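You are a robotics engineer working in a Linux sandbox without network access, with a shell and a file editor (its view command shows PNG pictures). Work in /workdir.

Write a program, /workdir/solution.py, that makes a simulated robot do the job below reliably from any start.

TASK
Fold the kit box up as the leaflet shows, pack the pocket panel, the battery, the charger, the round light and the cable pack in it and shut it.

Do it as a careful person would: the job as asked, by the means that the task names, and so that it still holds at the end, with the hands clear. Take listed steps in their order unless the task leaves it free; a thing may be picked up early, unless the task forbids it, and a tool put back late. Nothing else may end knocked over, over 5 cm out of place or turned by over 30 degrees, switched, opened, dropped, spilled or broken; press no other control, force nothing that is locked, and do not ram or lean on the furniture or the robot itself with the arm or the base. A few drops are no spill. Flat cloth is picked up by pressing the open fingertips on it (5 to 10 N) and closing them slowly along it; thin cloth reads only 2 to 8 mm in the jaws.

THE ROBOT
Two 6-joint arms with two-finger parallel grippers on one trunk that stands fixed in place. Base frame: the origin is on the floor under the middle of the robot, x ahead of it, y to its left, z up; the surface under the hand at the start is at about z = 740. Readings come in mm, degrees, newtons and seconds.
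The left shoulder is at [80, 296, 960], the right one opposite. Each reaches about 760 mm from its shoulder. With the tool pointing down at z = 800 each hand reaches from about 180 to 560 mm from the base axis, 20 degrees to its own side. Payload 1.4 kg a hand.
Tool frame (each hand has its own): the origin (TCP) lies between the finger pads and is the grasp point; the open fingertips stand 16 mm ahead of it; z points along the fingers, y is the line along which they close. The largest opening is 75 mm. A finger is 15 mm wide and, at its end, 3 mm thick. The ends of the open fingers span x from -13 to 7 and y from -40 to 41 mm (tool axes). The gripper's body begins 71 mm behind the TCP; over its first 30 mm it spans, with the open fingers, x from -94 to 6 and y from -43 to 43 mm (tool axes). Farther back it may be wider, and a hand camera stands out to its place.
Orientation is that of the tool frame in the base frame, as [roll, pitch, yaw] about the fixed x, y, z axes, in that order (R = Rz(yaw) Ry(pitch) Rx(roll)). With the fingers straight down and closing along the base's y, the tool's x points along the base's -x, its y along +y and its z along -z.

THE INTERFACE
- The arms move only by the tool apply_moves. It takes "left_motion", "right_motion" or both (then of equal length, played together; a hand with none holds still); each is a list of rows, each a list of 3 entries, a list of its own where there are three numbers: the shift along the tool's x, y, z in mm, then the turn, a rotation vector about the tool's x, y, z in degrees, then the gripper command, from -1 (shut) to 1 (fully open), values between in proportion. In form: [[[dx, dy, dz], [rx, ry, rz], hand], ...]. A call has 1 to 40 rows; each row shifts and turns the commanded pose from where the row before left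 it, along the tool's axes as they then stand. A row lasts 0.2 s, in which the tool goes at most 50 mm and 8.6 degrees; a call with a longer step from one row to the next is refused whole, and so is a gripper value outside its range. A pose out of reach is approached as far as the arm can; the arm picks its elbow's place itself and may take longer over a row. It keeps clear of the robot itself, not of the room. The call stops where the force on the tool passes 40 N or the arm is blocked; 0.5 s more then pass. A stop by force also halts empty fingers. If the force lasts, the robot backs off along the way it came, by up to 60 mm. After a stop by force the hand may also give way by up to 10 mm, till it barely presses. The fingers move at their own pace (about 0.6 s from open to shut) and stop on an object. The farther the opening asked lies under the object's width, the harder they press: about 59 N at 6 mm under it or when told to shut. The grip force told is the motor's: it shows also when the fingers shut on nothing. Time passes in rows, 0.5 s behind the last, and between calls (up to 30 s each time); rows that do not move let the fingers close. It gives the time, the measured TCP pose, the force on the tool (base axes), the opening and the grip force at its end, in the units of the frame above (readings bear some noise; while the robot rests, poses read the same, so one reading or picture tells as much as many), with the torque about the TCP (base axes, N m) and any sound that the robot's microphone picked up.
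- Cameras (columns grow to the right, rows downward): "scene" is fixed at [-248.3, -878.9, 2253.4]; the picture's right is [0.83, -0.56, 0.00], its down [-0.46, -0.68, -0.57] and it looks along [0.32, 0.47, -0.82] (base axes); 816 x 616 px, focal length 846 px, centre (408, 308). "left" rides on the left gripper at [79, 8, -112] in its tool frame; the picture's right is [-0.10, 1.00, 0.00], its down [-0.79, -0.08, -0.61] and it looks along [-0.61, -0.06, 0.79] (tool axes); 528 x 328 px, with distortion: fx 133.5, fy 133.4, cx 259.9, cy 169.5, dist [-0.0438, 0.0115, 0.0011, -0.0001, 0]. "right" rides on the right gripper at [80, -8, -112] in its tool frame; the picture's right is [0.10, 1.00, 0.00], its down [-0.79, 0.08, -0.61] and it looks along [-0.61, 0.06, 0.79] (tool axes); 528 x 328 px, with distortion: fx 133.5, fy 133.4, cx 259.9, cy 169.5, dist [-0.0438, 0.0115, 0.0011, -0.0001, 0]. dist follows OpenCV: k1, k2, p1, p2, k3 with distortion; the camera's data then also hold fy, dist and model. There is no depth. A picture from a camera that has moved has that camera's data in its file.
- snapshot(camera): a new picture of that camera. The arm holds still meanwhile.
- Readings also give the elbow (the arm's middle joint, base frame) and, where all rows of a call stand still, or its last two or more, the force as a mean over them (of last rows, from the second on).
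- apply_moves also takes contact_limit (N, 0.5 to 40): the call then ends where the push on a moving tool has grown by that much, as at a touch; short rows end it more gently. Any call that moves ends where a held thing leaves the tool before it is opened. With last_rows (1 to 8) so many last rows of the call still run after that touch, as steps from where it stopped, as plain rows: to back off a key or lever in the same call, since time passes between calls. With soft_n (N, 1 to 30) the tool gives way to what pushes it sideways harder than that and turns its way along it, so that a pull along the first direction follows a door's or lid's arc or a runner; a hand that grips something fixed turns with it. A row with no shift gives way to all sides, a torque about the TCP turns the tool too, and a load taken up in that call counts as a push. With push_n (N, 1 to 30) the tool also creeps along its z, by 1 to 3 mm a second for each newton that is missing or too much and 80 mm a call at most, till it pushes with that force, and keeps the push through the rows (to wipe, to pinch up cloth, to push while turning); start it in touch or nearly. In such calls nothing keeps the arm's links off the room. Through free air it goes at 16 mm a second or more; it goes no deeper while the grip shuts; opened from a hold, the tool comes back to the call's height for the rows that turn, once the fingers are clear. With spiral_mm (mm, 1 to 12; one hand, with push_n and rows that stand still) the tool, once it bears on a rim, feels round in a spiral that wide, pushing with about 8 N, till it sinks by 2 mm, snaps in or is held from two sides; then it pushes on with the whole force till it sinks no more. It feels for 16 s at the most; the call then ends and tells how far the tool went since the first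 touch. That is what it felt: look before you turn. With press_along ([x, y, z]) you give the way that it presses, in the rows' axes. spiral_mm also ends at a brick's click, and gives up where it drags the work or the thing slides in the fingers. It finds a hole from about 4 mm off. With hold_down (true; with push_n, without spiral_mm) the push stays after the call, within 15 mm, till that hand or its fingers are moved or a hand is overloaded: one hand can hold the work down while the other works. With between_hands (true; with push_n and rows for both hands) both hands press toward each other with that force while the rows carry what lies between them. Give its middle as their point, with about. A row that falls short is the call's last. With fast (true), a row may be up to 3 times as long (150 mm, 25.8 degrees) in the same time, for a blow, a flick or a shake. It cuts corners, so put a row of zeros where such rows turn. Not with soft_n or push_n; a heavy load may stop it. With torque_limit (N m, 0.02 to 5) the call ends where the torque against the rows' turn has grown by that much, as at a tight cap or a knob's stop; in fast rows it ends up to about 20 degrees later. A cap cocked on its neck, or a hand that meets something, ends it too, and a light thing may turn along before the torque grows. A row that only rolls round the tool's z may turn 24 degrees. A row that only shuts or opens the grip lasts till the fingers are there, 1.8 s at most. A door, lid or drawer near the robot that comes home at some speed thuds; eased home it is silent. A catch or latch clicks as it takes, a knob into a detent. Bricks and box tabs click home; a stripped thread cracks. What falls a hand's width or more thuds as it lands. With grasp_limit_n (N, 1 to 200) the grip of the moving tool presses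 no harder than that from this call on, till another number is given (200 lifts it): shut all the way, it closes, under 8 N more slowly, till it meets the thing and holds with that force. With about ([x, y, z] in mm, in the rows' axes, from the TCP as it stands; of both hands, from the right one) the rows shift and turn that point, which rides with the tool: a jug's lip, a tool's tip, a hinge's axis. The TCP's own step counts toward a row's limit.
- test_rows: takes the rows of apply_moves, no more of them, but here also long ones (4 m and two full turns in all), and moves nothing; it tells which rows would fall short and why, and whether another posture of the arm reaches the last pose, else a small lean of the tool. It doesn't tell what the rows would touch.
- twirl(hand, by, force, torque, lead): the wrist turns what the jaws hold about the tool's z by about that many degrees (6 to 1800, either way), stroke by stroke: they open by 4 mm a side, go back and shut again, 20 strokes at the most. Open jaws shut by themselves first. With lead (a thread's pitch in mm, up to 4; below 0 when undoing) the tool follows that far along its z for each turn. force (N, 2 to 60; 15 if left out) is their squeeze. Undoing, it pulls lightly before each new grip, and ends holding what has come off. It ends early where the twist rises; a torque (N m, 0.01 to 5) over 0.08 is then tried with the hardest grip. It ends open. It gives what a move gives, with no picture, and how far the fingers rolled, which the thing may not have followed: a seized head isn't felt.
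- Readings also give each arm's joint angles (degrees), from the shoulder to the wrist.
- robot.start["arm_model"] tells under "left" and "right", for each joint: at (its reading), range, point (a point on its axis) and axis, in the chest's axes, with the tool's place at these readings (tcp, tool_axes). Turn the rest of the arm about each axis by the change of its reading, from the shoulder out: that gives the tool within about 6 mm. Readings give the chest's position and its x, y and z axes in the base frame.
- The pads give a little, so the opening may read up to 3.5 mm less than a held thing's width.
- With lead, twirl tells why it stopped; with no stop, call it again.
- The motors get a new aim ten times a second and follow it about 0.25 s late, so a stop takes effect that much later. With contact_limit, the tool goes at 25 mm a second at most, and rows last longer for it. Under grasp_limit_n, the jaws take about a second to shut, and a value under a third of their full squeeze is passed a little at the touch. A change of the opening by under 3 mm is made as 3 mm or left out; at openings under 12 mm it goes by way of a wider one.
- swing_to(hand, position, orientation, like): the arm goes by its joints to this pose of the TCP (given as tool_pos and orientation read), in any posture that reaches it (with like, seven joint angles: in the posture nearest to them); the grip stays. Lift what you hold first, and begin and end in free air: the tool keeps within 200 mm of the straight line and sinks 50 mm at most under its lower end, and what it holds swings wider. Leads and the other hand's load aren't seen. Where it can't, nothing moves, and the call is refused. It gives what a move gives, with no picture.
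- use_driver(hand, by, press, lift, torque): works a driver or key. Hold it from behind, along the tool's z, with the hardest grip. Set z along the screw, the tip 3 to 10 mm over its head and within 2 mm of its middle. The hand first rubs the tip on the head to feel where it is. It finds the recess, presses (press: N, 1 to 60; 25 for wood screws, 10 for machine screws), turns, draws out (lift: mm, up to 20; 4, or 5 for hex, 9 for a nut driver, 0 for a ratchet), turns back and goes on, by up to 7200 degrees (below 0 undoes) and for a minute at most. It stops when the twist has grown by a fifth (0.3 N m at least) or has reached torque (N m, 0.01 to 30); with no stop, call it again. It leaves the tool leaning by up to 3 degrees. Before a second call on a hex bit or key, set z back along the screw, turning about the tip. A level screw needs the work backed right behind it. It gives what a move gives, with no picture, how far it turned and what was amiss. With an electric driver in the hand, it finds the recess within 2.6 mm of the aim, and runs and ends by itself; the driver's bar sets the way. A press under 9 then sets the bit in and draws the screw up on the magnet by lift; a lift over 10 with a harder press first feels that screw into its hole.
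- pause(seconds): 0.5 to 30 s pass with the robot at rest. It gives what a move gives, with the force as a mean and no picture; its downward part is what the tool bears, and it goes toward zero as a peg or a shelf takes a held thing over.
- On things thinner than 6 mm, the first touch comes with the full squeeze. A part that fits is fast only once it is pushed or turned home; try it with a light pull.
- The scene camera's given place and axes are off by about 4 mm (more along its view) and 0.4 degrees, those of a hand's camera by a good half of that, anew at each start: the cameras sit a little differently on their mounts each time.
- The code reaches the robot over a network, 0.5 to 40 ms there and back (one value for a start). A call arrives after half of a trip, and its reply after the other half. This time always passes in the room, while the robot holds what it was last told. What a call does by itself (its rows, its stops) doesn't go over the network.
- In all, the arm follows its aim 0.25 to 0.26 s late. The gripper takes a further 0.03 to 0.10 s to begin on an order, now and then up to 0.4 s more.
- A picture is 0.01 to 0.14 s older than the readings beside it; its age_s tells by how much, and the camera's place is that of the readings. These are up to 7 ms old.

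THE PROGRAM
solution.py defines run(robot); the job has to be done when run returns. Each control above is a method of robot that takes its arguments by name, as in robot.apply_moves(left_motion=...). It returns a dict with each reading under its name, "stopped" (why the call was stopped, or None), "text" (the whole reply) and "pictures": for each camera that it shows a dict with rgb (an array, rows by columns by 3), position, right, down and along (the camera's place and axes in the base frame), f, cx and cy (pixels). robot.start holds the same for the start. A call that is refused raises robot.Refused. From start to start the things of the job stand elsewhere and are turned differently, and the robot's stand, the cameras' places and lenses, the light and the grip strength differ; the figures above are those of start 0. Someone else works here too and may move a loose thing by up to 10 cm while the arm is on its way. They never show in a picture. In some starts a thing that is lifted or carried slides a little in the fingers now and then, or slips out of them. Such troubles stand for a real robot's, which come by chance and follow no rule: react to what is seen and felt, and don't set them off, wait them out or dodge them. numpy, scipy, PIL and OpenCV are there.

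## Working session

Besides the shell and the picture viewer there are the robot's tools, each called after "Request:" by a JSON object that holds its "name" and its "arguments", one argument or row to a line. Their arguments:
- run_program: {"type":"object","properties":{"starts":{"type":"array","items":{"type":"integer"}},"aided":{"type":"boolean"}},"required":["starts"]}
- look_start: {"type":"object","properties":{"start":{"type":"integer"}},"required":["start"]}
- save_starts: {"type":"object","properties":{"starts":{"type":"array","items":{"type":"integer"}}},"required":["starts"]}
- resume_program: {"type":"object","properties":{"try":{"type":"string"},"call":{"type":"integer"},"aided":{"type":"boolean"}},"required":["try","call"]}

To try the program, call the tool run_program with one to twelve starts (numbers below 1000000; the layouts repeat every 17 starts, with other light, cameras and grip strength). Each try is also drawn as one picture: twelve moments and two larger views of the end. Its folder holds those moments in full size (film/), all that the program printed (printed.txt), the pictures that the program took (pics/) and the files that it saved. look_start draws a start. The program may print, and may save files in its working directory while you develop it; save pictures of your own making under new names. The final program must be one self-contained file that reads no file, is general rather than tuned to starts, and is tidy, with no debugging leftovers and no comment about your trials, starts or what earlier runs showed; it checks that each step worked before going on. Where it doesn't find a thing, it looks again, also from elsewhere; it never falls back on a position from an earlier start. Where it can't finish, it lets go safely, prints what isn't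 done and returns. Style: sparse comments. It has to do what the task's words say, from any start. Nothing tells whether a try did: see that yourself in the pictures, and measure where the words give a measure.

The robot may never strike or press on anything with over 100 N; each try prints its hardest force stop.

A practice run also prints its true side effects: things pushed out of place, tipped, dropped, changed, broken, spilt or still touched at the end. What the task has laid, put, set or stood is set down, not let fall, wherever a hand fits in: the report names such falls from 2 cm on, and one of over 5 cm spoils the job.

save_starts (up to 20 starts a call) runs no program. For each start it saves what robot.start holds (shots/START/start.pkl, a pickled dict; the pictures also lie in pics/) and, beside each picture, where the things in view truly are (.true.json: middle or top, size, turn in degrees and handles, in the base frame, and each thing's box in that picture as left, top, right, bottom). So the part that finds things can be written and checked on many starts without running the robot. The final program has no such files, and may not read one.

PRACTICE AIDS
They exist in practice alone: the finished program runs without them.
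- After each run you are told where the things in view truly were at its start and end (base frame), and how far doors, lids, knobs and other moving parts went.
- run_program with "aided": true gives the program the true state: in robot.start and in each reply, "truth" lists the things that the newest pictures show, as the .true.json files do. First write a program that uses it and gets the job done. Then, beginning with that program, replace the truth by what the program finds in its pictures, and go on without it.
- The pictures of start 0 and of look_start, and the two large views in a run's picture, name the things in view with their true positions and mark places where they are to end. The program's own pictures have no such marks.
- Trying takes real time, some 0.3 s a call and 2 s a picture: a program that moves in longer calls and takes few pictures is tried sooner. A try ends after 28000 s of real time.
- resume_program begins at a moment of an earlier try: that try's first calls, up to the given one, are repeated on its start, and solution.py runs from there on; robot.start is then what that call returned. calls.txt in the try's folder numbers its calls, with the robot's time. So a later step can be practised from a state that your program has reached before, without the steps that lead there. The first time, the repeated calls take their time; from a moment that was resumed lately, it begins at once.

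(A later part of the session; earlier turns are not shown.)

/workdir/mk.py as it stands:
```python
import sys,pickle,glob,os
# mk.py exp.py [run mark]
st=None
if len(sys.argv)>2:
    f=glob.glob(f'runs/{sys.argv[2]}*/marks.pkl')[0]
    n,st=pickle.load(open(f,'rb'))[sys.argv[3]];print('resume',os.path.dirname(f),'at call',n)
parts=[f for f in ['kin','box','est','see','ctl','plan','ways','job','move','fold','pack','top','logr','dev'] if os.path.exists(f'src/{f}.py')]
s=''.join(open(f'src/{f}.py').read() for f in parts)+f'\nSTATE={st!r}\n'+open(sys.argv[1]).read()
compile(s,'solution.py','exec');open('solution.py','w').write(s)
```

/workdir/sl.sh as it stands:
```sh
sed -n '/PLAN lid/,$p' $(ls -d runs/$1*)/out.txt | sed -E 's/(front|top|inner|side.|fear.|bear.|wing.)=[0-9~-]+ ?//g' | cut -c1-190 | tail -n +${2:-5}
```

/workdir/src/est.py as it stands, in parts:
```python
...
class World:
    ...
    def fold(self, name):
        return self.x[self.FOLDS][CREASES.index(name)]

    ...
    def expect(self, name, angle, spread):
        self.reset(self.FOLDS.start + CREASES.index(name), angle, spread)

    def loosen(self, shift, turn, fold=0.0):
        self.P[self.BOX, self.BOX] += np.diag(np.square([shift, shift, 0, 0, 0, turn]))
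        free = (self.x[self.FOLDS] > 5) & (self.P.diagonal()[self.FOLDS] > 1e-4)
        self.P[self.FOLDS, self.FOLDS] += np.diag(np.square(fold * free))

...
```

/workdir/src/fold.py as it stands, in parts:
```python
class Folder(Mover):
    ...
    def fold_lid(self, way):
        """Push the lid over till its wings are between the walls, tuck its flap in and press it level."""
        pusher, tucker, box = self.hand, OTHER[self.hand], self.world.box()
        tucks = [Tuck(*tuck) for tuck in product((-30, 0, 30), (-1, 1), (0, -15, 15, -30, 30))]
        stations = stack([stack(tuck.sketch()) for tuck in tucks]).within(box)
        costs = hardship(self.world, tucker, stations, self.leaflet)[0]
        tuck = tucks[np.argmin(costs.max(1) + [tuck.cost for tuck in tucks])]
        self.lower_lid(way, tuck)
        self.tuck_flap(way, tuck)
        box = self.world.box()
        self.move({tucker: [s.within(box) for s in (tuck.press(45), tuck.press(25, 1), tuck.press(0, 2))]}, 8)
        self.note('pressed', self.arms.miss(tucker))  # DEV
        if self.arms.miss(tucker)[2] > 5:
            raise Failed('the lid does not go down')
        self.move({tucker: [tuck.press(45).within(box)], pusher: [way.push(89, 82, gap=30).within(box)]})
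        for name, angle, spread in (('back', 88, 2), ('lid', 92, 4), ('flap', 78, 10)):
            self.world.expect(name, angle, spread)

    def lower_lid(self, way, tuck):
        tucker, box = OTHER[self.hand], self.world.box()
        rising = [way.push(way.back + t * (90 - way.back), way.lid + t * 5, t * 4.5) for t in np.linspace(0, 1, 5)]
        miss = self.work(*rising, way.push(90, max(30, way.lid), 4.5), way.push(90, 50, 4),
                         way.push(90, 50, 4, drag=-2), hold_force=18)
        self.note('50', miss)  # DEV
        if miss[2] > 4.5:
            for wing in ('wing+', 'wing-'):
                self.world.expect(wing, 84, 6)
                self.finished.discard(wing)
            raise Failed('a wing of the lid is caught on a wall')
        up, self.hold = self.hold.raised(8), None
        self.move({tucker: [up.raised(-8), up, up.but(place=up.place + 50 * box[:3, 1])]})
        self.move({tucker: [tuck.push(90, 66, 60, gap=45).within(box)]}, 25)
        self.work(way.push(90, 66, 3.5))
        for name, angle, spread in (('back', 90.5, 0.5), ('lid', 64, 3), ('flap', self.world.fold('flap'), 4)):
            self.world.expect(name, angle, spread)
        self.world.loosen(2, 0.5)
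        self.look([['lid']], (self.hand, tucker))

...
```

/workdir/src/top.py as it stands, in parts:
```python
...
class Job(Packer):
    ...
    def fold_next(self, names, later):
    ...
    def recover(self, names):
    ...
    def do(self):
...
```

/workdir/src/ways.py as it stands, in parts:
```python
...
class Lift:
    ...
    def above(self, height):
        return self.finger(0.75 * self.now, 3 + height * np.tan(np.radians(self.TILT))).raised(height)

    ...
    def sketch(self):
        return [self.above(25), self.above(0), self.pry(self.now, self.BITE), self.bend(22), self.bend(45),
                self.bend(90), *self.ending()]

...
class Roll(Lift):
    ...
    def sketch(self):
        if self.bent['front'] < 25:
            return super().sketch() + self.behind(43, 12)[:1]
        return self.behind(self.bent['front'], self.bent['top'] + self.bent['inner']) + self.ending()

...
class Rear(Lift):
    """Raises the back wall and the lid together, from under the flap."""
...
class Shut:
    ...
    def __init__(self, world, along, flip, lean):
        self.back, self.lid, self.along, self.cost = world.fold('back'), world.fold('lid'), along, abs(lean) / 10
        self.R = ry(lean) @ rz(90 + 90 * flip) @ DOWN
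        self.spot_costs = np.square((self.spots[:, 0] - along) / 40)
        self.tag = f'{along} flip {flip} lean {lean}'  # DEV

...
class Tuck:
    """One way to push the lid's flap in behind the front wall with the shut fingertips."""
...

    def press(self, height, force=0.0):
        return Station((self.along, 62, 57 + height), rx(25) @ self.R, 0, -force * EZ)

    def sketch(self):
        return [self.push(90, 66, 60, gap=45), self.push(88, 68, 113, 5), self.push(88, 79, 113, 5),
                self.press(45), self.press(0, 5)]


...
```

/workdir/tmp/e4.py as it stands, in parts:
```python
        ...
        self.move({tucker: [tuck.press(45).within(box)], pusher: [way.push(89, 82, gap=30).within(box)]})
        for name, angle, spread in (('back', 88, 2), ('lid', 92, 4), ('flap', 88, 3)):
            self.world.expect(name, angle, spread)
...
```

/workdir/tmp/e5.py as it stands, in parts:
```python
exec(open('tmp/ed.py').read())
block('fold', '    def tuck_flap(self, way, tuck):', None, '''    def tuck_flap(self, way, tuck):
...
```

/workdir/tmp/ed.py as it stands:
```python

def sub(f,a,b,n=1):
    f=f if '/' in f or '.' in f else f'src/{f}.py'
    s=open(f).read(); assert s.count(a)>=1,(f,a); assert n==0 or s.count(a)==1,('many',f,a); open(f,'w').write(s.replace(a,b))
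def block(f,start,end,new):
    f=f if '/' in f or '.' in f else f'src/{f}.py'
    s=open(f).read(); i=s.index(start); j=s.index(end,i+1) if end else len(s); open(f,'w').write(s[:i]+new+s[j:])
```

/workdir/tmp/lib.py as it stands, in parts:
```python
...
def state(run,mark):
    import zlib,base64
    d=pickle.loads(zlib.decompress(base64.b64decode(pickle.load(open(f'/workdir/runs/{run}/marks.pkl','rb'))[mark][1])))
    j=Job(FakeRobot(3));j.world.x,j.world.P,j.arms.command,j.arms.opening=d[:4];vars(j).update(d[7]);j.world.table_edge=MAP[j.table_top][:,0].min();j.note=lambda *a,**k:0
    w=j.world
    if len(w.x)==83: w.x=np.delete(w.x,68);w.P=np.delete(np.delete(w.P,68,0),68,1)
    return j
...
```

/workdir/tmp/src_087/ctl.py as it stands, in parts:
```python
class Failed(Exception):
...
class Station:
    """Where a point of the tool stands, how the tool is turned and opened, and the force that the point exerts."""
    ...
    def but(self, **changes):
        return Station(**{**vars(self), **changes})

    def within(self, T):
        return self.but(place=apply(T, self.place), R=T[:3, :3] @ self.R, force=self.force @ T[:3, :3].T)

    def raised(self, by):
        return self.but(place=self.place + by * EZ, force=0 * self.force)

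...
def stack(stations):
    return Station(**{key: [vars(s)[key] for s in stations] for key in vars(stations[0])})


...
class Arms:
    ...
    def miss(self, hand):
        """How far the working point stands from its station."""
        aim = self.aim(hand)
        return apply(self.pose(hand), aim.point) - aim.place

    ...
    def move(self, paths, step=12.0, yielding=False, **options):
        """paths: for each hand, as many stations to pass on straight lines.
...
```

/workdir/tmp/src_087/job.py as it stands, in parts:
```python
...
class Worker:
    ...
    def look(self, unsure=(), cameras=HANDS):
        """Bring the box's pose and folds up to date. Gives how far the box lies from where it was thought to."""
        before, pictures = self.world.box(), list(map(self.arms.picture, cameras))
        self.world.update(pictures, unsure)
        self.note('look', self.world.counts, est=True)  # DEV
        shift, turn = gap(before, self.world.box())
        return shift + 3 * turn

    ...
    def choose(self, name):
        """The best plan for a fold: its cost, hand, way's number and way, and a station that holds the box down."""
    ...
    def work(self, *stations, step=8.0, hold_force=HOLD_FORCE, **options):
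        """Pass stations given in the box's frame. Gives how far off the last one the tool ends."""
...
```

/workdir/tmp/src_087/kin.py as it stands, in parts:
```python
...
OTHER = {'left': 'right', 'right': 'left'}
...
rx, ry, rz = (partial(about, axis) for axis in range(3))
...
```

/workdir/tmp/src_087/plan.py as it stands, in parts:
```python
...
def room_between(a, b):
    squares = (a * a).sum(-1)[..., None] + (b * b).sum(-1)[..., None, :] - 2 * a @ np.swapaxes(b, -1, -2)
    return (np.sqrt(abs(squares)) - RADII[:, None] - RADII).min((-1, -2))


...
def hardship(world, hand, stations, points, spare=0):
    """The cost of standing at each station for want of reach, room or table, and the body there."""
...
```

Request:
{"name": "resume_program", "arguments": {
  "try": "084_start134",
  "call": 299,
  "aided": true
}}

```text
start 134: the program ran to its end; ended at 956 s after 44 calls; force stops 0; side effects: none; picture: runs/093_start134/film.png
truly, at the start (base frame, mm): kit box middle [354.0, 116.0, 741.0], turned -160.0 degrees; pocket panel middle [488.0, -419.0, 748.0], turned -6.0 degrees; kit box inside top [354.0, 114.0, 743.0], turned -160.0 degrees; battery middle [263.0, -311.0, 749.0], turned -91.0 degrees; charger middle [535.0, 372.0, 749.0], turned 143.0 degrees; round light middle [242.0, 524.0, 749.0], turned -114.0 degrees; cable pack middle [245.0, 368.0, 749.0], turned -149.0 degrees; kit box wall top middle [303.0, 255.0, 741.0], turned to -0.0 degrees (shut 90.0, open 0.0); kit box inner wall middle [293.0, 283.0, 741.0], turned to -0.0 degrees (shut 90.0, open 0.0); kit box front wall middle [313.0, 227.0, 741.0], turned to -0.0 degrees (shut 90.0, open 0.0); kit box right front ear middle [193.0, 183.0, 741.0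], turned to -0.0 degrees (shut 90.0, open 0.0); kit box left front ear middle [434.0, 270.0, 741.0], turned to -0.0 degrees (shut 90.0, open 0.0); kit box right side middle [233.0, 72.0, 741.0], turned to 0.0 degrees (shut 90.0, open 0.0); kit box left side middle [474.0, 160.0, 741.0], turned to 0.0 degrees (shut 90.0, open 0.0); kit box right lid wing middle [323.0, -145.0, 741.0], turned to 0.0 degrees (shut 90.0, open 0.0); kit box lid flap middle [470.0, -203.0, 741.0], turned to 0.0 degrees (shut 90.0, open 0.0)
truly, at the end (base frame, mm): kit box inside top [367.0, 4.0, 743.0], turned -164.0 degrees; kit box wall top middle [342.0, 91.0, 795.0], turned to 85.2 degrees (shut 90.0, open 0.0); kit box right back ear middle [322.0, -99.0, 768.0], turned to 89.5 degrees (shut 90.0, open 0.0); kit box front wall middle [341.0, 94.0, 768.0], turned to 89.5 degrees (shut 90.0, open 0.0); kit box inner wall middle [343.0, 88.0, 769.0], turned to 94.0 degrees (shut 90.0, open 0.0); kit box back wall middle [392.0, -83.0, 768.0], turned to 87.7 degrees (shut 90.0, open 0.0); kit box right lid wing middle [275.0, -24.0, 772.0], turned to 92.1 degrees (shut 90.0, open 0.0); kit box right side middle [269.0, -22.0, 768.0], turned to 89.7 degrees (shut 90.0, open 0.0); kit box lid middle [369.0, -1.0, 793.0], turned to 93.6 degrees (shut 90.0, open 0.0); kit box left side middle [464.0, 34.0, 768.0], turned to 89.5 degrees (shut 90.0, open 0.0)
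truly, parts that move: kit box wall top turns from 90 (shut) to 0 (open) degrees: -0 at the start, -0 to 85.4 on the way, 85.2 at the end; kit box inner wall turns from 90 (shut) to 0 (open) degrees: -0 at the start, -0 to 94 on the way, 94 at the end; kit box front wall turns from 90 (shut) to 0 (open) degrees: -0 at the start, -0 to 90.5 on the way, 89.5 at the end; kit box right front ear turns from 90 (shut) to 0 (open) degrees: -0 at the start, -0 to 90 on the way, 89.6 at the end; kit box left front ear turns from 90 (shut) to 0 (open) degrees: -0 at the start, -0 to -0 on the way, -0 at the end; kit box right side turns from 90 (shut) to 0 (open) degrees: 0 at the start, 0 to 89.7 on the way, 89.7 at the end; kit box left side turns from 90 (shut) to 0 (open) degrees: 0 at the start, 0 to 89.5 on the way, 89.5 at the end; kit box right lid wing turns from 90 (shut) to 0 (open) degrees: 0 at the start, 0 to 92.8 on the way, 92.1 at the end
```

```bash
cd /workdir; sh sl.sh 093
```

```text
863s look [170, 178] #309 b366,7,16 l=65 | est [364.4   8.1  16.4] back=90~0 lid=66~0 flap=68~2 
871s tucked [ 0.9 -2.   1.2] [-1.2 -0.1 -0.2] #311 b367,7,16 BW=87 l=83 lf=92 rbe=89 rfe=90 F [-0.5 -1.2  3.4] w0
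876s pressed [-1.7  1.8 -1.2] #313 b367,7,16 l=93 lf=87 F [-0.4  0.3  1.9] w0
879s look [230, 190] #317 b367,7,16  | est [364.6   6.2  16.3] back=88~1 lid=88~1 flap=72~1 
885s look [210, 162, 295] #321 b367,7,16  | est [365.9   8.3  16.2] back=85~0 lid=90~0 flap=72~3 
MARK lid 321
PLAN lid right -30 flip -1 lean 0 cost 5.6 [  0.    5.6  15.  -30.   87.5]
915s look [223, 231] #324 b367,7,16  | est [365.9   8.1  16.2] back=86~0 lid=90~0 flap=72~3 
918s hold [ 1.  -1.8  0.1] #325 b367,7,16  F [-0.7 -0.2  0.7] w0
921s 50 [ 3.9 -0.2 -4.2] #326 b367,7,16  F [ 1.6  0.1 -0.8] w0
REGAIN [106, 162] [221, 243] [364.   5.  16.] [('lid', 96)]
927s look [221, 243] #331 b367,6,16  | est [363.7   4.6  16.4] back=89~0 lid=96~2 flap=74~3 
943s tucked [-0.3 -0.8 -1. ] [ 4.   1.5 -2.9] #333 b367,6,16  F [-2.6 -0.9  0.3] w0
948s pressed [-1.7  2.7 -3.4] #335 b367,6,16  F [ 0.2 -1.2  1. ] w0
951s look [227, 258] #339 b367,6,16  | est [364.3   5.   16.4] back=87~0 lid=91~0 flap=72~1 
956s look [203, 157, 302] #343 b367,6,16  | est [366.1   7.5  16.3] back=86~0 lid=89~0 flap=72~3 
MARK lid 343
MARK cal 343
real 125 cpu 46 MB 139
```

```bash
cd /workdir; cat > exp/tuck3.py <<'EOF'
OFF = np.array([0, 16, 4.])
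_push = Tuck.push
def push(s, *a, **k):
    st = _push(s, *a, **k); return st.but(place=st.place + OFF)
Tuck.push = push
def main(d):
    try: d.fold_next(['lid'], [])
    except Failed as e: print(e); d.recover(['lid'])
    OFF[:] = 0
    d.do()
EOF
python3 mk.py exp/tuck3.py 084_start134 "cable pack"
```

```text
resume runs/084_start134 at call 299
```

Request:
{"name": "resume_program", "arguments": {
  "try": "084_start134",
  "call": 299,
  "aided": true
}}

```text
start 134: the program ran to its end; ended at 1360 s after 184 calls; force stops 1, the hardest at 41 N; side effects: none; picture: runs/094_start134/film.png
truly, at the start (base frame, mm): kit box middle [354.0, 116.0, 741.0], turned -160.0 degrees; pocket panel middle [488.0, -419.0, 748.0], turned -6.0 degrees; kit box inside top [354.0, 114.0, 743.0], turned -160.0 degrees; battery middle [263.0, -311.0, 749.0], turned -91.0 degrees; charger middle [535.0, 372.0, 749.0], turned 143.0 degrees; round light middle [242.0, 524.0, 749.0], turned -114.0 degrees; cable pack middle [245.0, 368.0, 749.0], turned -149.0 degrees; kit box wall top middle [303.0, 255.0, 741.0], turned to -0.0 degrees (shut 90.0, open 0.0); kit box inner wall middle [293.0, 283.0, 741.0], turned to -0.0 degrees (shut 90.0, open 0.0); kit box front wall middle [313.0, 227.0, 741.0], turned to -0.0 degrees (shut 90.0, open 0.0); kit box right front ear middle [193.0, 183.0, 741.0], turned to -0.0 degrees (shut 90.0, open 0.0); kit box left front ear middle [434.0, 270.0, 741.0], turned to -0.0 degrees (shut 90.0, open 0.0); kit box right side middle [233.0, 72.0, 741.0], turned to 0.0 degrees (shut 90.0, open 0.0); kit box left side middle [474.0, 160.0, 741.0], turned to 0.0 degrees (shut 90.0, open 0.0); kit box right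 lid wing middle [323.0, -145.0, 741.0], turned to 0.0 degrees (shut 90.0, open 0.0); kit box lid flap middle [470.0, -203.0, 741.0], turned to 0.0 degrees (shut 90.0, open 0.0)
truly, at the end (base frame, mm): kit box middle [358.0, 2.0, 741.0], turned -166.0 degrees; pocket panel middle [396.0, -24.0, 751.0], turned 107.0 degrees; kit box inside top [358.0, 1.0, 743.0], turned -166.0 degrees; battery middle [309.0, -42.0, 752.0], turned 16.0 degrees; charger middle [403.0, 58.0, 752.0], turned 15.0 degrees; round light middle [292.0, 35.0, 752.0], turned -112.0 degrees; cable pack middle [349.0, 43.0, 752.0], turned -165.0 degrees; kit box right lid wing middle [281.0, -94.0, 862.0], turned to 86.2 degrees (shut 90.0, open 0.0); kit box lid middle [382.0, -90.0, 866.0], turned to 56.3 degrees (shut 90.0, open 0.0); kit box wall top middle [336.0, 88.0, 795.0], turned to 83.2 degrees (shut 90.0, open 0.0); kit box right back ear middle [309.0, -99.0, 769.0], turned to 95.1 degrees (shut 90.0, open 0.0); kit box back wall middle [385.0, -102.0, 763.0], turned to 53.0 degrees (shut 90.0, open 0.0); kit box lid flap middle [371.0, -47.0, 963.0], turned to 26.0 degrees (shut 90.0, open 0.0); kit box front wall middle [335.0, 91.0, 768.0], turned to 89.5 degrees (shut 90.0, open 0.0); kit box inner wall middle [337.0, 84.0, 769.0], turned to 96.0 degrees (shut 90.0, open 0.0); kit box left lid wing middle [472.0, -45.0, 862.0], turned to 86.2 degrees (shut 90.0, open 0.0)
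truly, parts that move: kit box wall top turns from 90 (shut) to 0 (open) degrees: -0 at the start, -0 to 85.4 on the way, 83.2 at the end; kit box inner wall turns from 90 (shut) to 0 (open) degrees: -0 at the start, -0 to 96 on the way, 96 at the end; kit box front wall turns from 90 (shut) to 0 (open) degrees: -0 at the start, -0 to 90.5 on the way, 89.5 at the end; kit box right front ear turns from 90 (shut) to 0 (open) degrees: -0 at the start, -0 to 89.6 on the way, 89.6 at the end; kit box left front ear turns from 90 (shut) to 0 (open) degrees: -0 at the start, -0 to -0 on the way, -0 at the end; kit box right side turns from 90 (shut) to 0 (open) degrees: 0 at the start, 0 to 89.7 on the way, 89 at the end; kit box left side turns from 90 (shut) to 0 (open) degrees: 0 at the start, 0 to 89.2 on the way, 89 at the end; kit box right lid wing turns from 90 (shut) to 0 (open) degrees: 0 at the start, 0 to 92.8 on the way, 86.2 at the end
```

```bash
cd /workdir; sh sl.sh 094 | head -32
```

```text
864s look [167, 164] #309 b366,8,16 l=65 | est [364.2   8.6  16.5] back=90~0 lid=65~0 flap=67~2 
872s tucked [ 0.3 -3.7  3.4] [-2.2  1.4  0.1] #311 b366,8,16 l=79 rfe=90 F [ 0.9 -0.4  3. ] w0
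877s pressed [-0.4 -1.9  4.6] #313 b366,8,16 BW=88 l=91 lf=15 rbe=90 F [-1.   0.2  1.7] w0
REGAIN [134, 105] [139, 126] [365.  10.  16.] [('back', 86), ('lid', 78), ('flap', 52)]
879s look [139, 126] #317 b366,8,16 l=78 lf=38 | est [364.7   9.6  16.4] back=86~1 lid=78~1 flap=52~4 
route 7.6 [97.  2. 27.] [0 0 0]
REGAIN [164, 63, 97] [176, 103, 237] [366.  10.  16.] [('back', 49), ('lid', 48)]
893s look [176, 103, 237] #321 b366,8,16 BW=49 l=49 | est [365.9   9.6  16.3] back=49~1 lid=48~1 flap=49~2 
MARK lid 321
MARK cal 321
PLAN lid right 30 flip -1 lean 0 cost 35.5 [ 0.  34.5 30.  70.  87.5]
922s look [212, 64] #324 b366,8,16 lbe=89 | est [365.8   9.5  16.2] back=48~1 lid=49~1 flap=49~2 
926s hold [ 1.3 -1.7  0.6] #325 b366,8,16  F [-1.2  0.3 -0. ] w0
930s 50 [ 1.2  1.3 -2. ] #326 b366,8,16 BW=83 l=62 F [3.  0.6 4.2] w0
936s look [131, 169] #331 b366,8,16 BW=86 l=71 | est [364.5   7.9  16.6] back=89~0 lid=65~0 flap=49~4 
944s tucked [-0.2 -3.2  2.5] [ 3.9  0.4 -1.9] #333 b370,-8,17 BW=88 l=86 lf=51 F [4.6 1.  0.8] w0
949s pressed [-1.4 -0.6  3.8] #335 b370,-8,17 l=91 lf=6 F [ 0.8 -0.2  0.9] w0
952s look [162, 134] #339 b370,-8,17 BW=86 l=78 lf=30 | est [368.9  -8.9  17.5] back=88~1 lid=77~1 flap=78~10 
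REGAIN [169, 22, 155] [169, 108, 209] [370.  -6.  17.] [('back', 47), ('lid', 51), ('flap', 70)]
963s look [169, 108, 209] #343 b370,-8,17 BW=49 l=51 lf=32 | est [369.7  -6.2  17.4] back=47~1 lid=51~1 flap=70~4 
MARK lid 343
PLAN lid right 0 flip -1 lean 0 cost 3.2 [ 0.   3.2 30.   0.  87.5]
972s look [80, 47] #346 b370,-8,17  | est [369.6  -6.3  17.3] back=47~1 lid=52~1 flap=69~4 
976s hold [ 1.  -3.1  2.1] #347 b370,-8,17  F [ 0.3 -0.7 -0.2] w0
980s 50 [ 2.3  2.  -3.3] #348 b370,-8,17 BW=84 llw=90 l=65 F [-1.4  0.9  1.5] w0
985s look [170, 202] #353 b370,-8,17 BW=86 l=71 | est [368.7  -8.7  17.8] back=90~0 lid=64~0 flap=69~4 
994s tucked [ 1.  -1.2  0.6] [ 1.5  4.6 -1.2] #355 b376,-26,17 l=87 lf=42 F [-5.1 -0.9  1.8] w0
999s pressed [-2.6  0.8  4. ] #357 b376,-27,17 l=91 lf=7 F [-2.   0.5  0.4] w0
1001s look [157, 132] #361 b376,-27,17 l=78 lf=30 | est [374.  -28.6  16.9] back=88~1 lid=77~1 flap=78~10 
REGAIN [170, 26, 151] [160, 90, 207] [375. -25.  17.] [('back', 48), ('lid', 54), ('flap', 68)]
1009s look [160, 90, 207] #365 b376,-27,17 BW=49 l=52 lf=32 | est [375.2 -25.   16.8] back=48~1 lid=54~1 flap=68~4 
MARK lid 365
```

```bash
cd /workdir; cat > tmp/e6.py <<'EOF'
exec(open('tmp/ed.py').read())
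sub('fold', '''        self.lower_lid(way, tuck)
        self.tuck_flap(way, tuck)
''', '''        self.lower_lid(way)
        if not any(self.tuck_flap(way, tuck) for _ in range(4)):
            raise Failed("the lid's flap does not go behind the front wall")
''')
sub('fold', "('flap', 78, 10)", "('flap', 88, 3)")
sub('fold', "def lower_lid(self, way, tuck):", "def lower_lid(self, way):")
block('fold', '''        self.move({tucker: [tuck.push(90, 66, 60, gap=45).within(box)]}, 25)''', None, '''
    def look_at_lid(self, angles, spreads, unsure, cameras):
        for name, angle, spread in zip(Rear.CHAIN, angles, spreads):
            self.world.expect(name, angle, spread)
        self.world.loosen(2.5, 0.6)
        self.look([[unsure]], cameras)
        return list(map(self.world.fold, Rear.CHAIN))

    def tuck_flap(self, way, tuck):
        """Bend the flap under the lid, lower both and let the flap spring out. True if it is then behind the wall."""
        pusher, tucker = self.hand, OTHER[self.hand]
        self.move({tucker: [tuck.push(90, 66, 60, gap=45).within(self.world.box())]}, 25)
        self.work(way.push(90, 60, 3.5, drag=1), way.push(90, 66, 3.5))
        seen = self.look_at_lid((90.5, 64, way.flap), (0.5, 3, 4), 'lid', (pusher, tucker))
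        box, lag = self.world.box(), np.clip(66 - seen[1], -2, 6)
        self.move({tucker: [s.within(box) for s in (tuck.push(*seen, gap=12), tuck.push(*seen, 0.5))]}, 8)
        bending = [tuck.push(*step) for step in tuck.STEPS] + [tuck.push(87, 82, 98).raised(6)]
        lowering = [way.push(90, back + lid + lag - 89, 4, drag=force / 2.5) for back, lid, _, force in tuck.STEPS]
        lowering.append(way.push(90, 80 + lag, 4.5))
        self.move({tucker: [s.within(box) for s in bending], pusher: [s.within(box) for s in lowering]}, 4)
        self.note('tucked', self.arms.miss(tucker), self.arms.miss(pusher))  # DEV
        if self.arms.miss(pusher)[2] > 3.5:
            return False
        free = tuck.push(88, 78, 90, gap=14)
        self.move({tucker: [s.within(box) for s in (free, free.raised(35), tuck.above())],
                   pusher: [way.push(89, 81 + lag, 5.5).within(box)] * 3})
        return self.look_at_lid((88, 83, 92), (1.5, 2.5, 3), 'flap', (pusher, tucker))[2] > 80
''')
sub('ways', '''        self.back, self.lid, self.along, self.cost = world.fold('back'), world.fold('lid'), along, abs(lean) / 10
''', '''        self.back, self.lid, self.flap = map(world.fold, Rear.CHAIN)
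        self.along, self.cost = along, abs(lean) / 10
''')
sub('ways', '''    def press(self, height, force=0.0):''', '''    def above(self):
        """From here a flap that has stayed outside the wall shows against the table."""
        return Station((self.along, 62, 107), rx(50) @ self.R, 0)

    def press(self, height, force=0.0):''')
sub('ways', "self.press(45), self.press(0, 5)]", "self.above(), self.press(45), self.press(0, 5)]")
EOF
python3 tmp/e6.py; python3 - <<'EOF'
exec(open('tmp/lib.py').read())
for r in sorted(glob.glob('runs/07[79]_start*')+glob.glob('runs/084_start*')):
    j=state(r[5:],'cable pack');j.laid=set();c,h,_,way,hold=j.choose('lid');w=j.world;box=w.box();t=OTHER[h]
    tucks=[Tuck(*k) for k in product((-30, 0, 30), (-1, 1), (0, -15, 15, -30, 30))];K=list(product((-30, 0, 30), (-1, 1), (0, -15, 15, -30, 30)))
    costs,balls=hardship(w,t,stack([stack(k.sketch()) for k in tucks]).within(box),j.leaflet)
    i=np.argmin(costs.max(1)+[k.cost for k in tucks]);pb=hardship(w,h,way.push(89,81,5).within(box),j.leaflet)[1]
    print(r[-3:],round(c,1),way.tag,K[i],costs[i],room_between(balls[i],pb))
EOF
```

```text
108 3.1 0 flip 1 lean 15 (-30, 1, 0) [0. 0. 0. 0. 0. 0.] [145.5 110.  120.7  29.4  93.5  94.9]
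t78 1.3 0 flip -1 lean 0 (0, -1, 0) [0. 0. 0. 0. 0. 0.] [141.4 106.7 117.   17.8  87.9  90. ]
t82 3.1 0 flip -1 lean -15 (30, -1, 0) [0. 0. 0. 0. 0. 0.] [145.5 110.  120.7  32.9  93.5  94.9]
t85 2.9 -30 flip -1 lean -15 (0, -1, 0) [0. 0. 0. 0. 0. 0.] [145.5 110.  120.7  30.6  93.5  94.9]
120 1.6 -30 flip -1 lean 0 (0, -1, 0) [0. 0. 0. 0. 0. 0.] [141.2 107.4 118.1  23.   87.5  92.9]
121 2.7 30 flip -1 lean -15 (0, -1, 0) [0.  0.  0.2 0.  0.  0. ] [142.  109.2 120.   12.4  88.4  90.3]
122 2.8 -30 flip -1 lean -15 (0, -1, 0) [0. 0. 0. 0. 0. 0.] [145.5 110.  120.7  36.8  93.5  94.9]
123 1.4 -30 flip -1 lean 0 (0, -1, 0) [0. 0. 0. 0. 0. 0.] [141.2 107.4 118.1  22.2  89.9  92.9]
124 1.0 -30 flip -1 lean 0 (0, -1, 0) [0. 0. 0. 0. 0. 0.] [141.2 107.4 118.1  19.3  78.6  92.9]
127 1.0 30 flip -1 lean 0 (0, -1, 0) [0. 0. 0. 0. 0. 0.] [146.8 112.8 121.2  24.7  90.7  92.9]
128 3.1 30 flip -1 lean -15 (0, -1, 0) [0.  0.  0.1 0.  0.  0. ] [142.  109.2 120.   11.3  88.4  90.3]
130 2.6 -30 flip -1 lean -15 (0, -1, 0) [0. 0. 0. 0. 0. 0.] [145.5 110.  120.7  30.6  93.5  94.9]
131 3.3 30 flip -1 lean -15 (0, -1, 0) [0. 0. 0. 0. 0. 0.] [142.  109.2 120.   13.7  88.4  90.3]
132 3.1 30 flip -1 lean -15 (0, -1, 0) [0. 0. 0. 0. 0. 0.] [142.  109.2 120.   15.1  88.4  90.3]
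134 2.9 0 flip -1 lean -15 (0, -1, 0) [0.  0.3 0.7 0.  0.  0. ] [141.1 106.6 117.   16.   90.   92.7]
135 1.4 -30 flip -1 lean 0 (0, -1, 0) [0. 0. 0. 0. 0. 0.] [141.2 107.4 118.1  23.1  90.5  92.9]
```

```bash
cd /workdir && ls && ls runs | tail -5 && cat tmp/e6.py && cat exp/tuck3.py && cat exp/tuck2.py && cat sl.sh sum.sh mk.py build.py
```

```text
build.py
dry.sh
exp
mk.py
mont.py
pics
runs
sh2.sh
sh3.sh
shots
show.sh
sl.sh
solution.py
src
start0
sum.sh
tmp
090_start134
091_start134
092_start134
093_start134
094_start134
exec(open('tmp/ed.py').read())
sub('fold', '''        self.lower_lid(way, tuck)
        self.tuck_flap(way, tuck)
''', '''        self.lower_lid(way)
        if not any(self.tuck_flap(way, tuck) for _ in range(4)):
            raise Failed("the lid's flap does not go behind the front wall")
''')
sub('fold', "('flap', 78, 10)", "('flap', 88, 3)")
sub('fold', "def lower_lid(self, way, tuck):", "def lower_lid(self, way):")
block('fold', '''        self.move({tucker: [tuck.push(90, 66, 60, gap=45).within(box)]}, 25)''', None, '''
    def look_at_lid(self, angles, spreads, unsure, cameras):
        for name, angle, spread in zip(Rear.CHAIN, angles, spreads):
            self.world.expect(name, angle, spread)
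        self.world.loosen(2.5, 0.6)
        self.look([[unsure]], cameras)
        return list(map(self.world.fold, Rear.CHAIN))

    def tuck_flap(self, way, tuck):
        """Bend the flap under the lid, lower both and let the flap spring out. True if it is then behind the wall."""
        pusher, tucker = self.hand, OTHER[self.hand]
        self.move({tucker: [tuck.push(90, 66, 60, gap=45).within(self.world.box())]}, 25)
        self.work(way.push(90, 60, 3.5, drag=1), way.push(90, 66, 3.5))
        seen = self.look_at_lid((90.5, 64, way.flap), (0.5, 3, 4), 'lid', (pusher, tucker))
        box, lag = self.world.box(), np.clip(66 - seen[1], -2, 6)
        self.move({tucker: [s.within(box) for s in (tuck.push(*seen, gap=12), tuck.push(*seen, 0.5))]}, 8)
        bending = [tuck.push(*step) for step in tuck.STEPS] + [tuck.push(87, 82, 98).raised(6)]
        lowering = [way.push(90, back + lid + lag - 89, 4, drag=force / 2.5) for back, lid, _, force in tuck.STEPS]
        lowering.append(way.push(90, 80 + lag, 4.5))
        self.move({tucker: [s.within(box) for s in bending], pusher: [s.within(box) for s in lowering]}, 4)
        self.note('tucked', self.arms.miss(tucker), self.arms.miss(pusher))  # DEV
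        if self.arms.miss(pusher)[2] > 3.5:
            return False
        free = tuck.push(88, 78, 90, gap=14)
        self.move({tucker: [s.within(box) for s in (free, free.raised(35), tuck.above())],
                   pusher: [way.push(89, 81 + lag, 5.5).within(box)] * 3})
        return self.look_at_lid((88, 83, 92), (1.5, 2.5, 3), 'flap', (pusher, tucker))[2] > 80
''')
sub('ways', '''        self.back, self.lid, self.along, self.cost = world.fold('back'), world.fold('lid'), along, abs(lean) / 10
''', '''        self.back, self.lid, self.flap = map(world.fold, Rear.CHAIN)
        self.along, self.cost = along, abs(lean) / 10
''')
sub('ways', '''    def press(self, height, force=0.0):''', '''    def above(self):
        """From here a flap that has stayed outside the wall shows against the table."""
        return Station((self.along, 62, 107), rx(50) @ self.R, 0)

    def press(self, height, force=0.0):''')
sub('ways', "self.press(45), self.press(0, 5)]", "self.above(), self.press(45), self.press(0, 5)]")
OFF = np.array([0, 16, 4.])
_push = Tuck.push
def push(s, *a, **k):
    st = _push(s, *a, **k); return st.but(place=st.place + OFF)
Tuck.push = push
def main(d):
    try: d.fold_next(['lid'], [])
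    except Failed as e: print(e); d.recover(['lid'])
    OFF[:] = 0
    d.do()
OFF = np.array([0, -2, -7.])
_push = Tuck.push
def push(s, *a, **k):
    st = _push(s, *a, **k); return st.but(place=st.place + OFF)
Tuck.push = push
def main(d):
    d.fold_next(['lid'], [])
sed -n '/PLAN lid/,$p' $(ls -d runs/$1*)/out.txt | sed -E 's/(front|top|inner|side.|fear.|bear.|wing.)=[0-9~-]+ ?//g' | cut -c1-190 | tail -n +${2:-5}
for d in runs/$1*; do echo "== ${d#runs/}"; grep -E "MARK|Trying|FAILED|PLACE|real|Error|REGAIN|route|!!|DRAG|Not done" $d/out.txt | sed -E 's/.*MARK //; s/stopped in row [0-9]+ //; s/; the commanded pose.*//; s/the held thing left the tool/LOST/; s/Trying again, as/TRY/; s/ +/ /g; s/ -?0\.( -?0\.)+//; s/\.([] ])/\1/g' | tr '\n' ';' | cut -c1-${2:-900}; echo; done
import sys,pickle,glob,os
# mk.py exp.py [run mark]
st=None
if len(sys.argv)>2:
    f=glob.glob(f'runs/{sys.argv[2]}*/marks.pkl')[0]
    n,st=pickle.load(open(f,'rb'))[sys.argv[3]];print('resume',os.path.dirname(f),'at call',n)
parts=[f for f in ['kin','box','est','see','ctl','plan','ways','job','move','fold','pack','top','logr','dev'] if os.path.exists(f'src/{f}.py')]
s=''.join(open(f'src/{f}.py').read() for f in parts)+f'\nSTATE={st!r}\n'+open(sys.argv[1]).read()
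compile(s,'solution.py','exec');open('solution.py','w').write(s)
import re,ast,sys
parts=['kin','box','est','see','ctl','plan','ways','job','move','fold','pack','top']
s=open('src/head.txt').read()+''.join(open(f'src/{f}.py').read() for f in parts)
s=''.join(l for l in s.splitlines(True) if not l.rstrip().endswith('# DEV'))
tree=ast.parse(s);open('solution.py','w').write(s)
for f in ast.walk(tree):
    if isinstance(f,ast.FunctionDef):
        names=[n for n in ast.walk(f) if isinstance(n,ast.Name)]
        st={n.id for n in names if isinstance(n.ctx,ast.Store)}|{a.arg for a in f.args.args};ld={n.id for n in names if isinstance(n.ctx,ast.Load)}
        if st-ld-{'_','self'}: print('unused in',f.name,st-ld-{'_','self'})
words=re.findall(r'\w+',s)
for n in ast.walk(tree):
    if isinstance(n,(ast.FunctionDef,ast.ClassDef)) and words.count(n.name)<2 and n.name not in('run','__init__'): print('unused def',n.name)
for w in set(words):
    if w.isupper() and len(w)>2 and words.count(w)<2: print('unused const',w)
L=s.splitlines();print(len(L),'lines; over 120:',sum(len(l)>120 for l in L),'max',max(map(len,L)),'| prints',s.count('print('))
```

```bash
cd /workdir && wc -l src/* && cat src/top.py
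```

```text
    30 src/base0.py
    96 src/box.py
   167 src/ctl.py
    54 src/dev.py
   284 src/est.py
   195 src/fold.py
     6 src/head.txt
   193 src/job.py
   142 src/kin.py
    34 src/logr.py
   143 src/move.py
   169 src/pack.py
   167 src/plan.py
   183 src/see.py
   115 src/top.py
   335 src/ways.py
  2313 total


STAGES = (('side+', 'side-'), ('fear+', 'fear-', 'bear+', 'bear-'), ('front',), ('lip',), ('back',),
          ('wing+', 'wing-'), ('flap',), tuple(ITEMS), ('lid',))
# The least angle at which a fold that is let go counts as made, and the step after which it cannot be mended.
ENOUGH = {'side': (80, 'front'), 'fear': (72, 'front'), 'bear': (80, 'back'), 'lip': (10.5, 'back'),
          'back': (22, 'lid'), 'wing': (87, 'cable pack'), 'flap': (54, 'cable pack'), 'lid': (84, None)}
STEP_NAMES = {'side': 'raising the sides', 'fear': 'turning the front ears in', 'bear': 'turning the back ears in',
              'fron': 'locking the front wall', 'wing': "folding the lid's wings", 'flap': "folding the lid's flap",
              'lip': 'raising the back wall', 'back': 'raising the back wall', 'lid': 'shutting the lid'}


def disturbed_by(name):
    """The groups of folds that a step may leave at any angle."""
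    if 'ear' in name:
        return [[name], [PANELS[name][0]]]
    if name in ('wing+', 'wing-', 'flap'):
        return [LID_CREASES, [name]]
    if name in (*LID_CREASES, *ITEMS):
        return [LID_CREASES]
    return [{'front': Roll.CHAIN, 'lip': ['flap']}.get(name, [name])]


class Job(Packer):
    def left_to_do(self):
        """The steps still open, stage by stage."""
        angles = {name: self.world.fold(name) for name in CREASES if name[:4] in ENOUGH}
        angles['lip'] = sum(angles[name] for name in Rear.CHAIN)
        for name, angle in angles.items():
            least, lock = ENOUGH[name[:4]]
            if angle >= least:
                self.finished.add(name)
            elif angle < least - 4 and lock not in self.finished:
                self.finished.discard(name)
        return [names for stage in STAGES if (names := [name for name in stage if name not in self.finished])]

    def plan(self, names):
        plans = []
        for name in names:
            plans.append(self.choose(name))
            if plans[-1][0] < AWKWARD:
                break
        return min(plans, key=lambda plan: plan[0])

    def fold_next(self, names, later):
        plan = self.plan(names)
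        for _ in range(3):
            if plan[0] < AWKWARD or not self.relocate([names, *later], lambda trial: trial.plan(names)[0], plan[0]):
                break
            plan = self.plan(names)
        if plan[0] > 45:
            raise Failed('the hands find no room')
        way = self.prepare(plan)
        skills = {Lift: self.fold_side, Twist: self.turn_in, Roll: self.fold_front, Lip: self.lift_lip,
                  Rear: self.fold_back, Turn: self.turn_in, Shut: self.fold_lid}
        skills[type(way)](way)
        self.withdraw()
        self.look(disturbed_by(way.name))
        if not later:
            self.travel(REST)
            self.world.loosen(2, 1, 3)
            self.look(disturbed_by(way.name), CAMERAS)
        self.mark(way.name)  # DEV

    def pack_next(self, names, later):
        name = names[0]
        if name not in self.items:
            self.seek(name)
        else:
            pose = self.items[name]
            cost, self.hand, taking, leaving, cramped = self.choose_grip(name, pose)
            print('GRIP', name, self.hand, round(cost, 1), taking.width, taking.lean)  # DEV
            if cost < 25:
                self.pack(name, taking.station, leaving.station)
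            elif cramped < 20 or not self.relocate(
                    [names, *later], lambda trial: trial.choose_grip(name, pose)[-1], cramped):
                self.draw_nearer(name)
        if name in self.items and name in self.laid:
            self.check_packed(name)
        self.mark(name)  # DEV

    def recover(self, names):
        for _ in range(3):
            self.let_go()
            with suppress(Failed):
                self.take_view(VIEWS[0])
                break
        self.world.loosen(8, 2, 4)
        self.look(2 * [group for name in names for group in disturbed_by(name)], CAMERAS)

    def do(self):
        self.survey()
        self.mark('cal')  # DEV
        tries = Counter()
        while stages := self.left_to_do():
            names, packing = stages[0], stages[0][0] in ITEMS
            tries[tuple(names)] += 1
            if tries[tuple(names)] > (14 if packing else 8):
                raise Failed('a step keeps failing')
            try:
                (self.pack_next if packing else self.fold_next)(names, stages[1:])
            except Failed as trouble:
                print(f'Trying again, as {trouble}.')
                self.recover(names)


def run(robot):
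    job = Job(robot)
    try:
        job.do()
        print('The box is folded, packed and shut.')
    except Failed as trouble:
        job.let_go()
        steps = [STEP_NAMES.get(name[:4], f'packing the {name}') for names in job.left_to_do() for name in names]
        print(f'Stopped, as {trouble}. Not done: {", ".join(dict.fromkeys(steps))}.')
```

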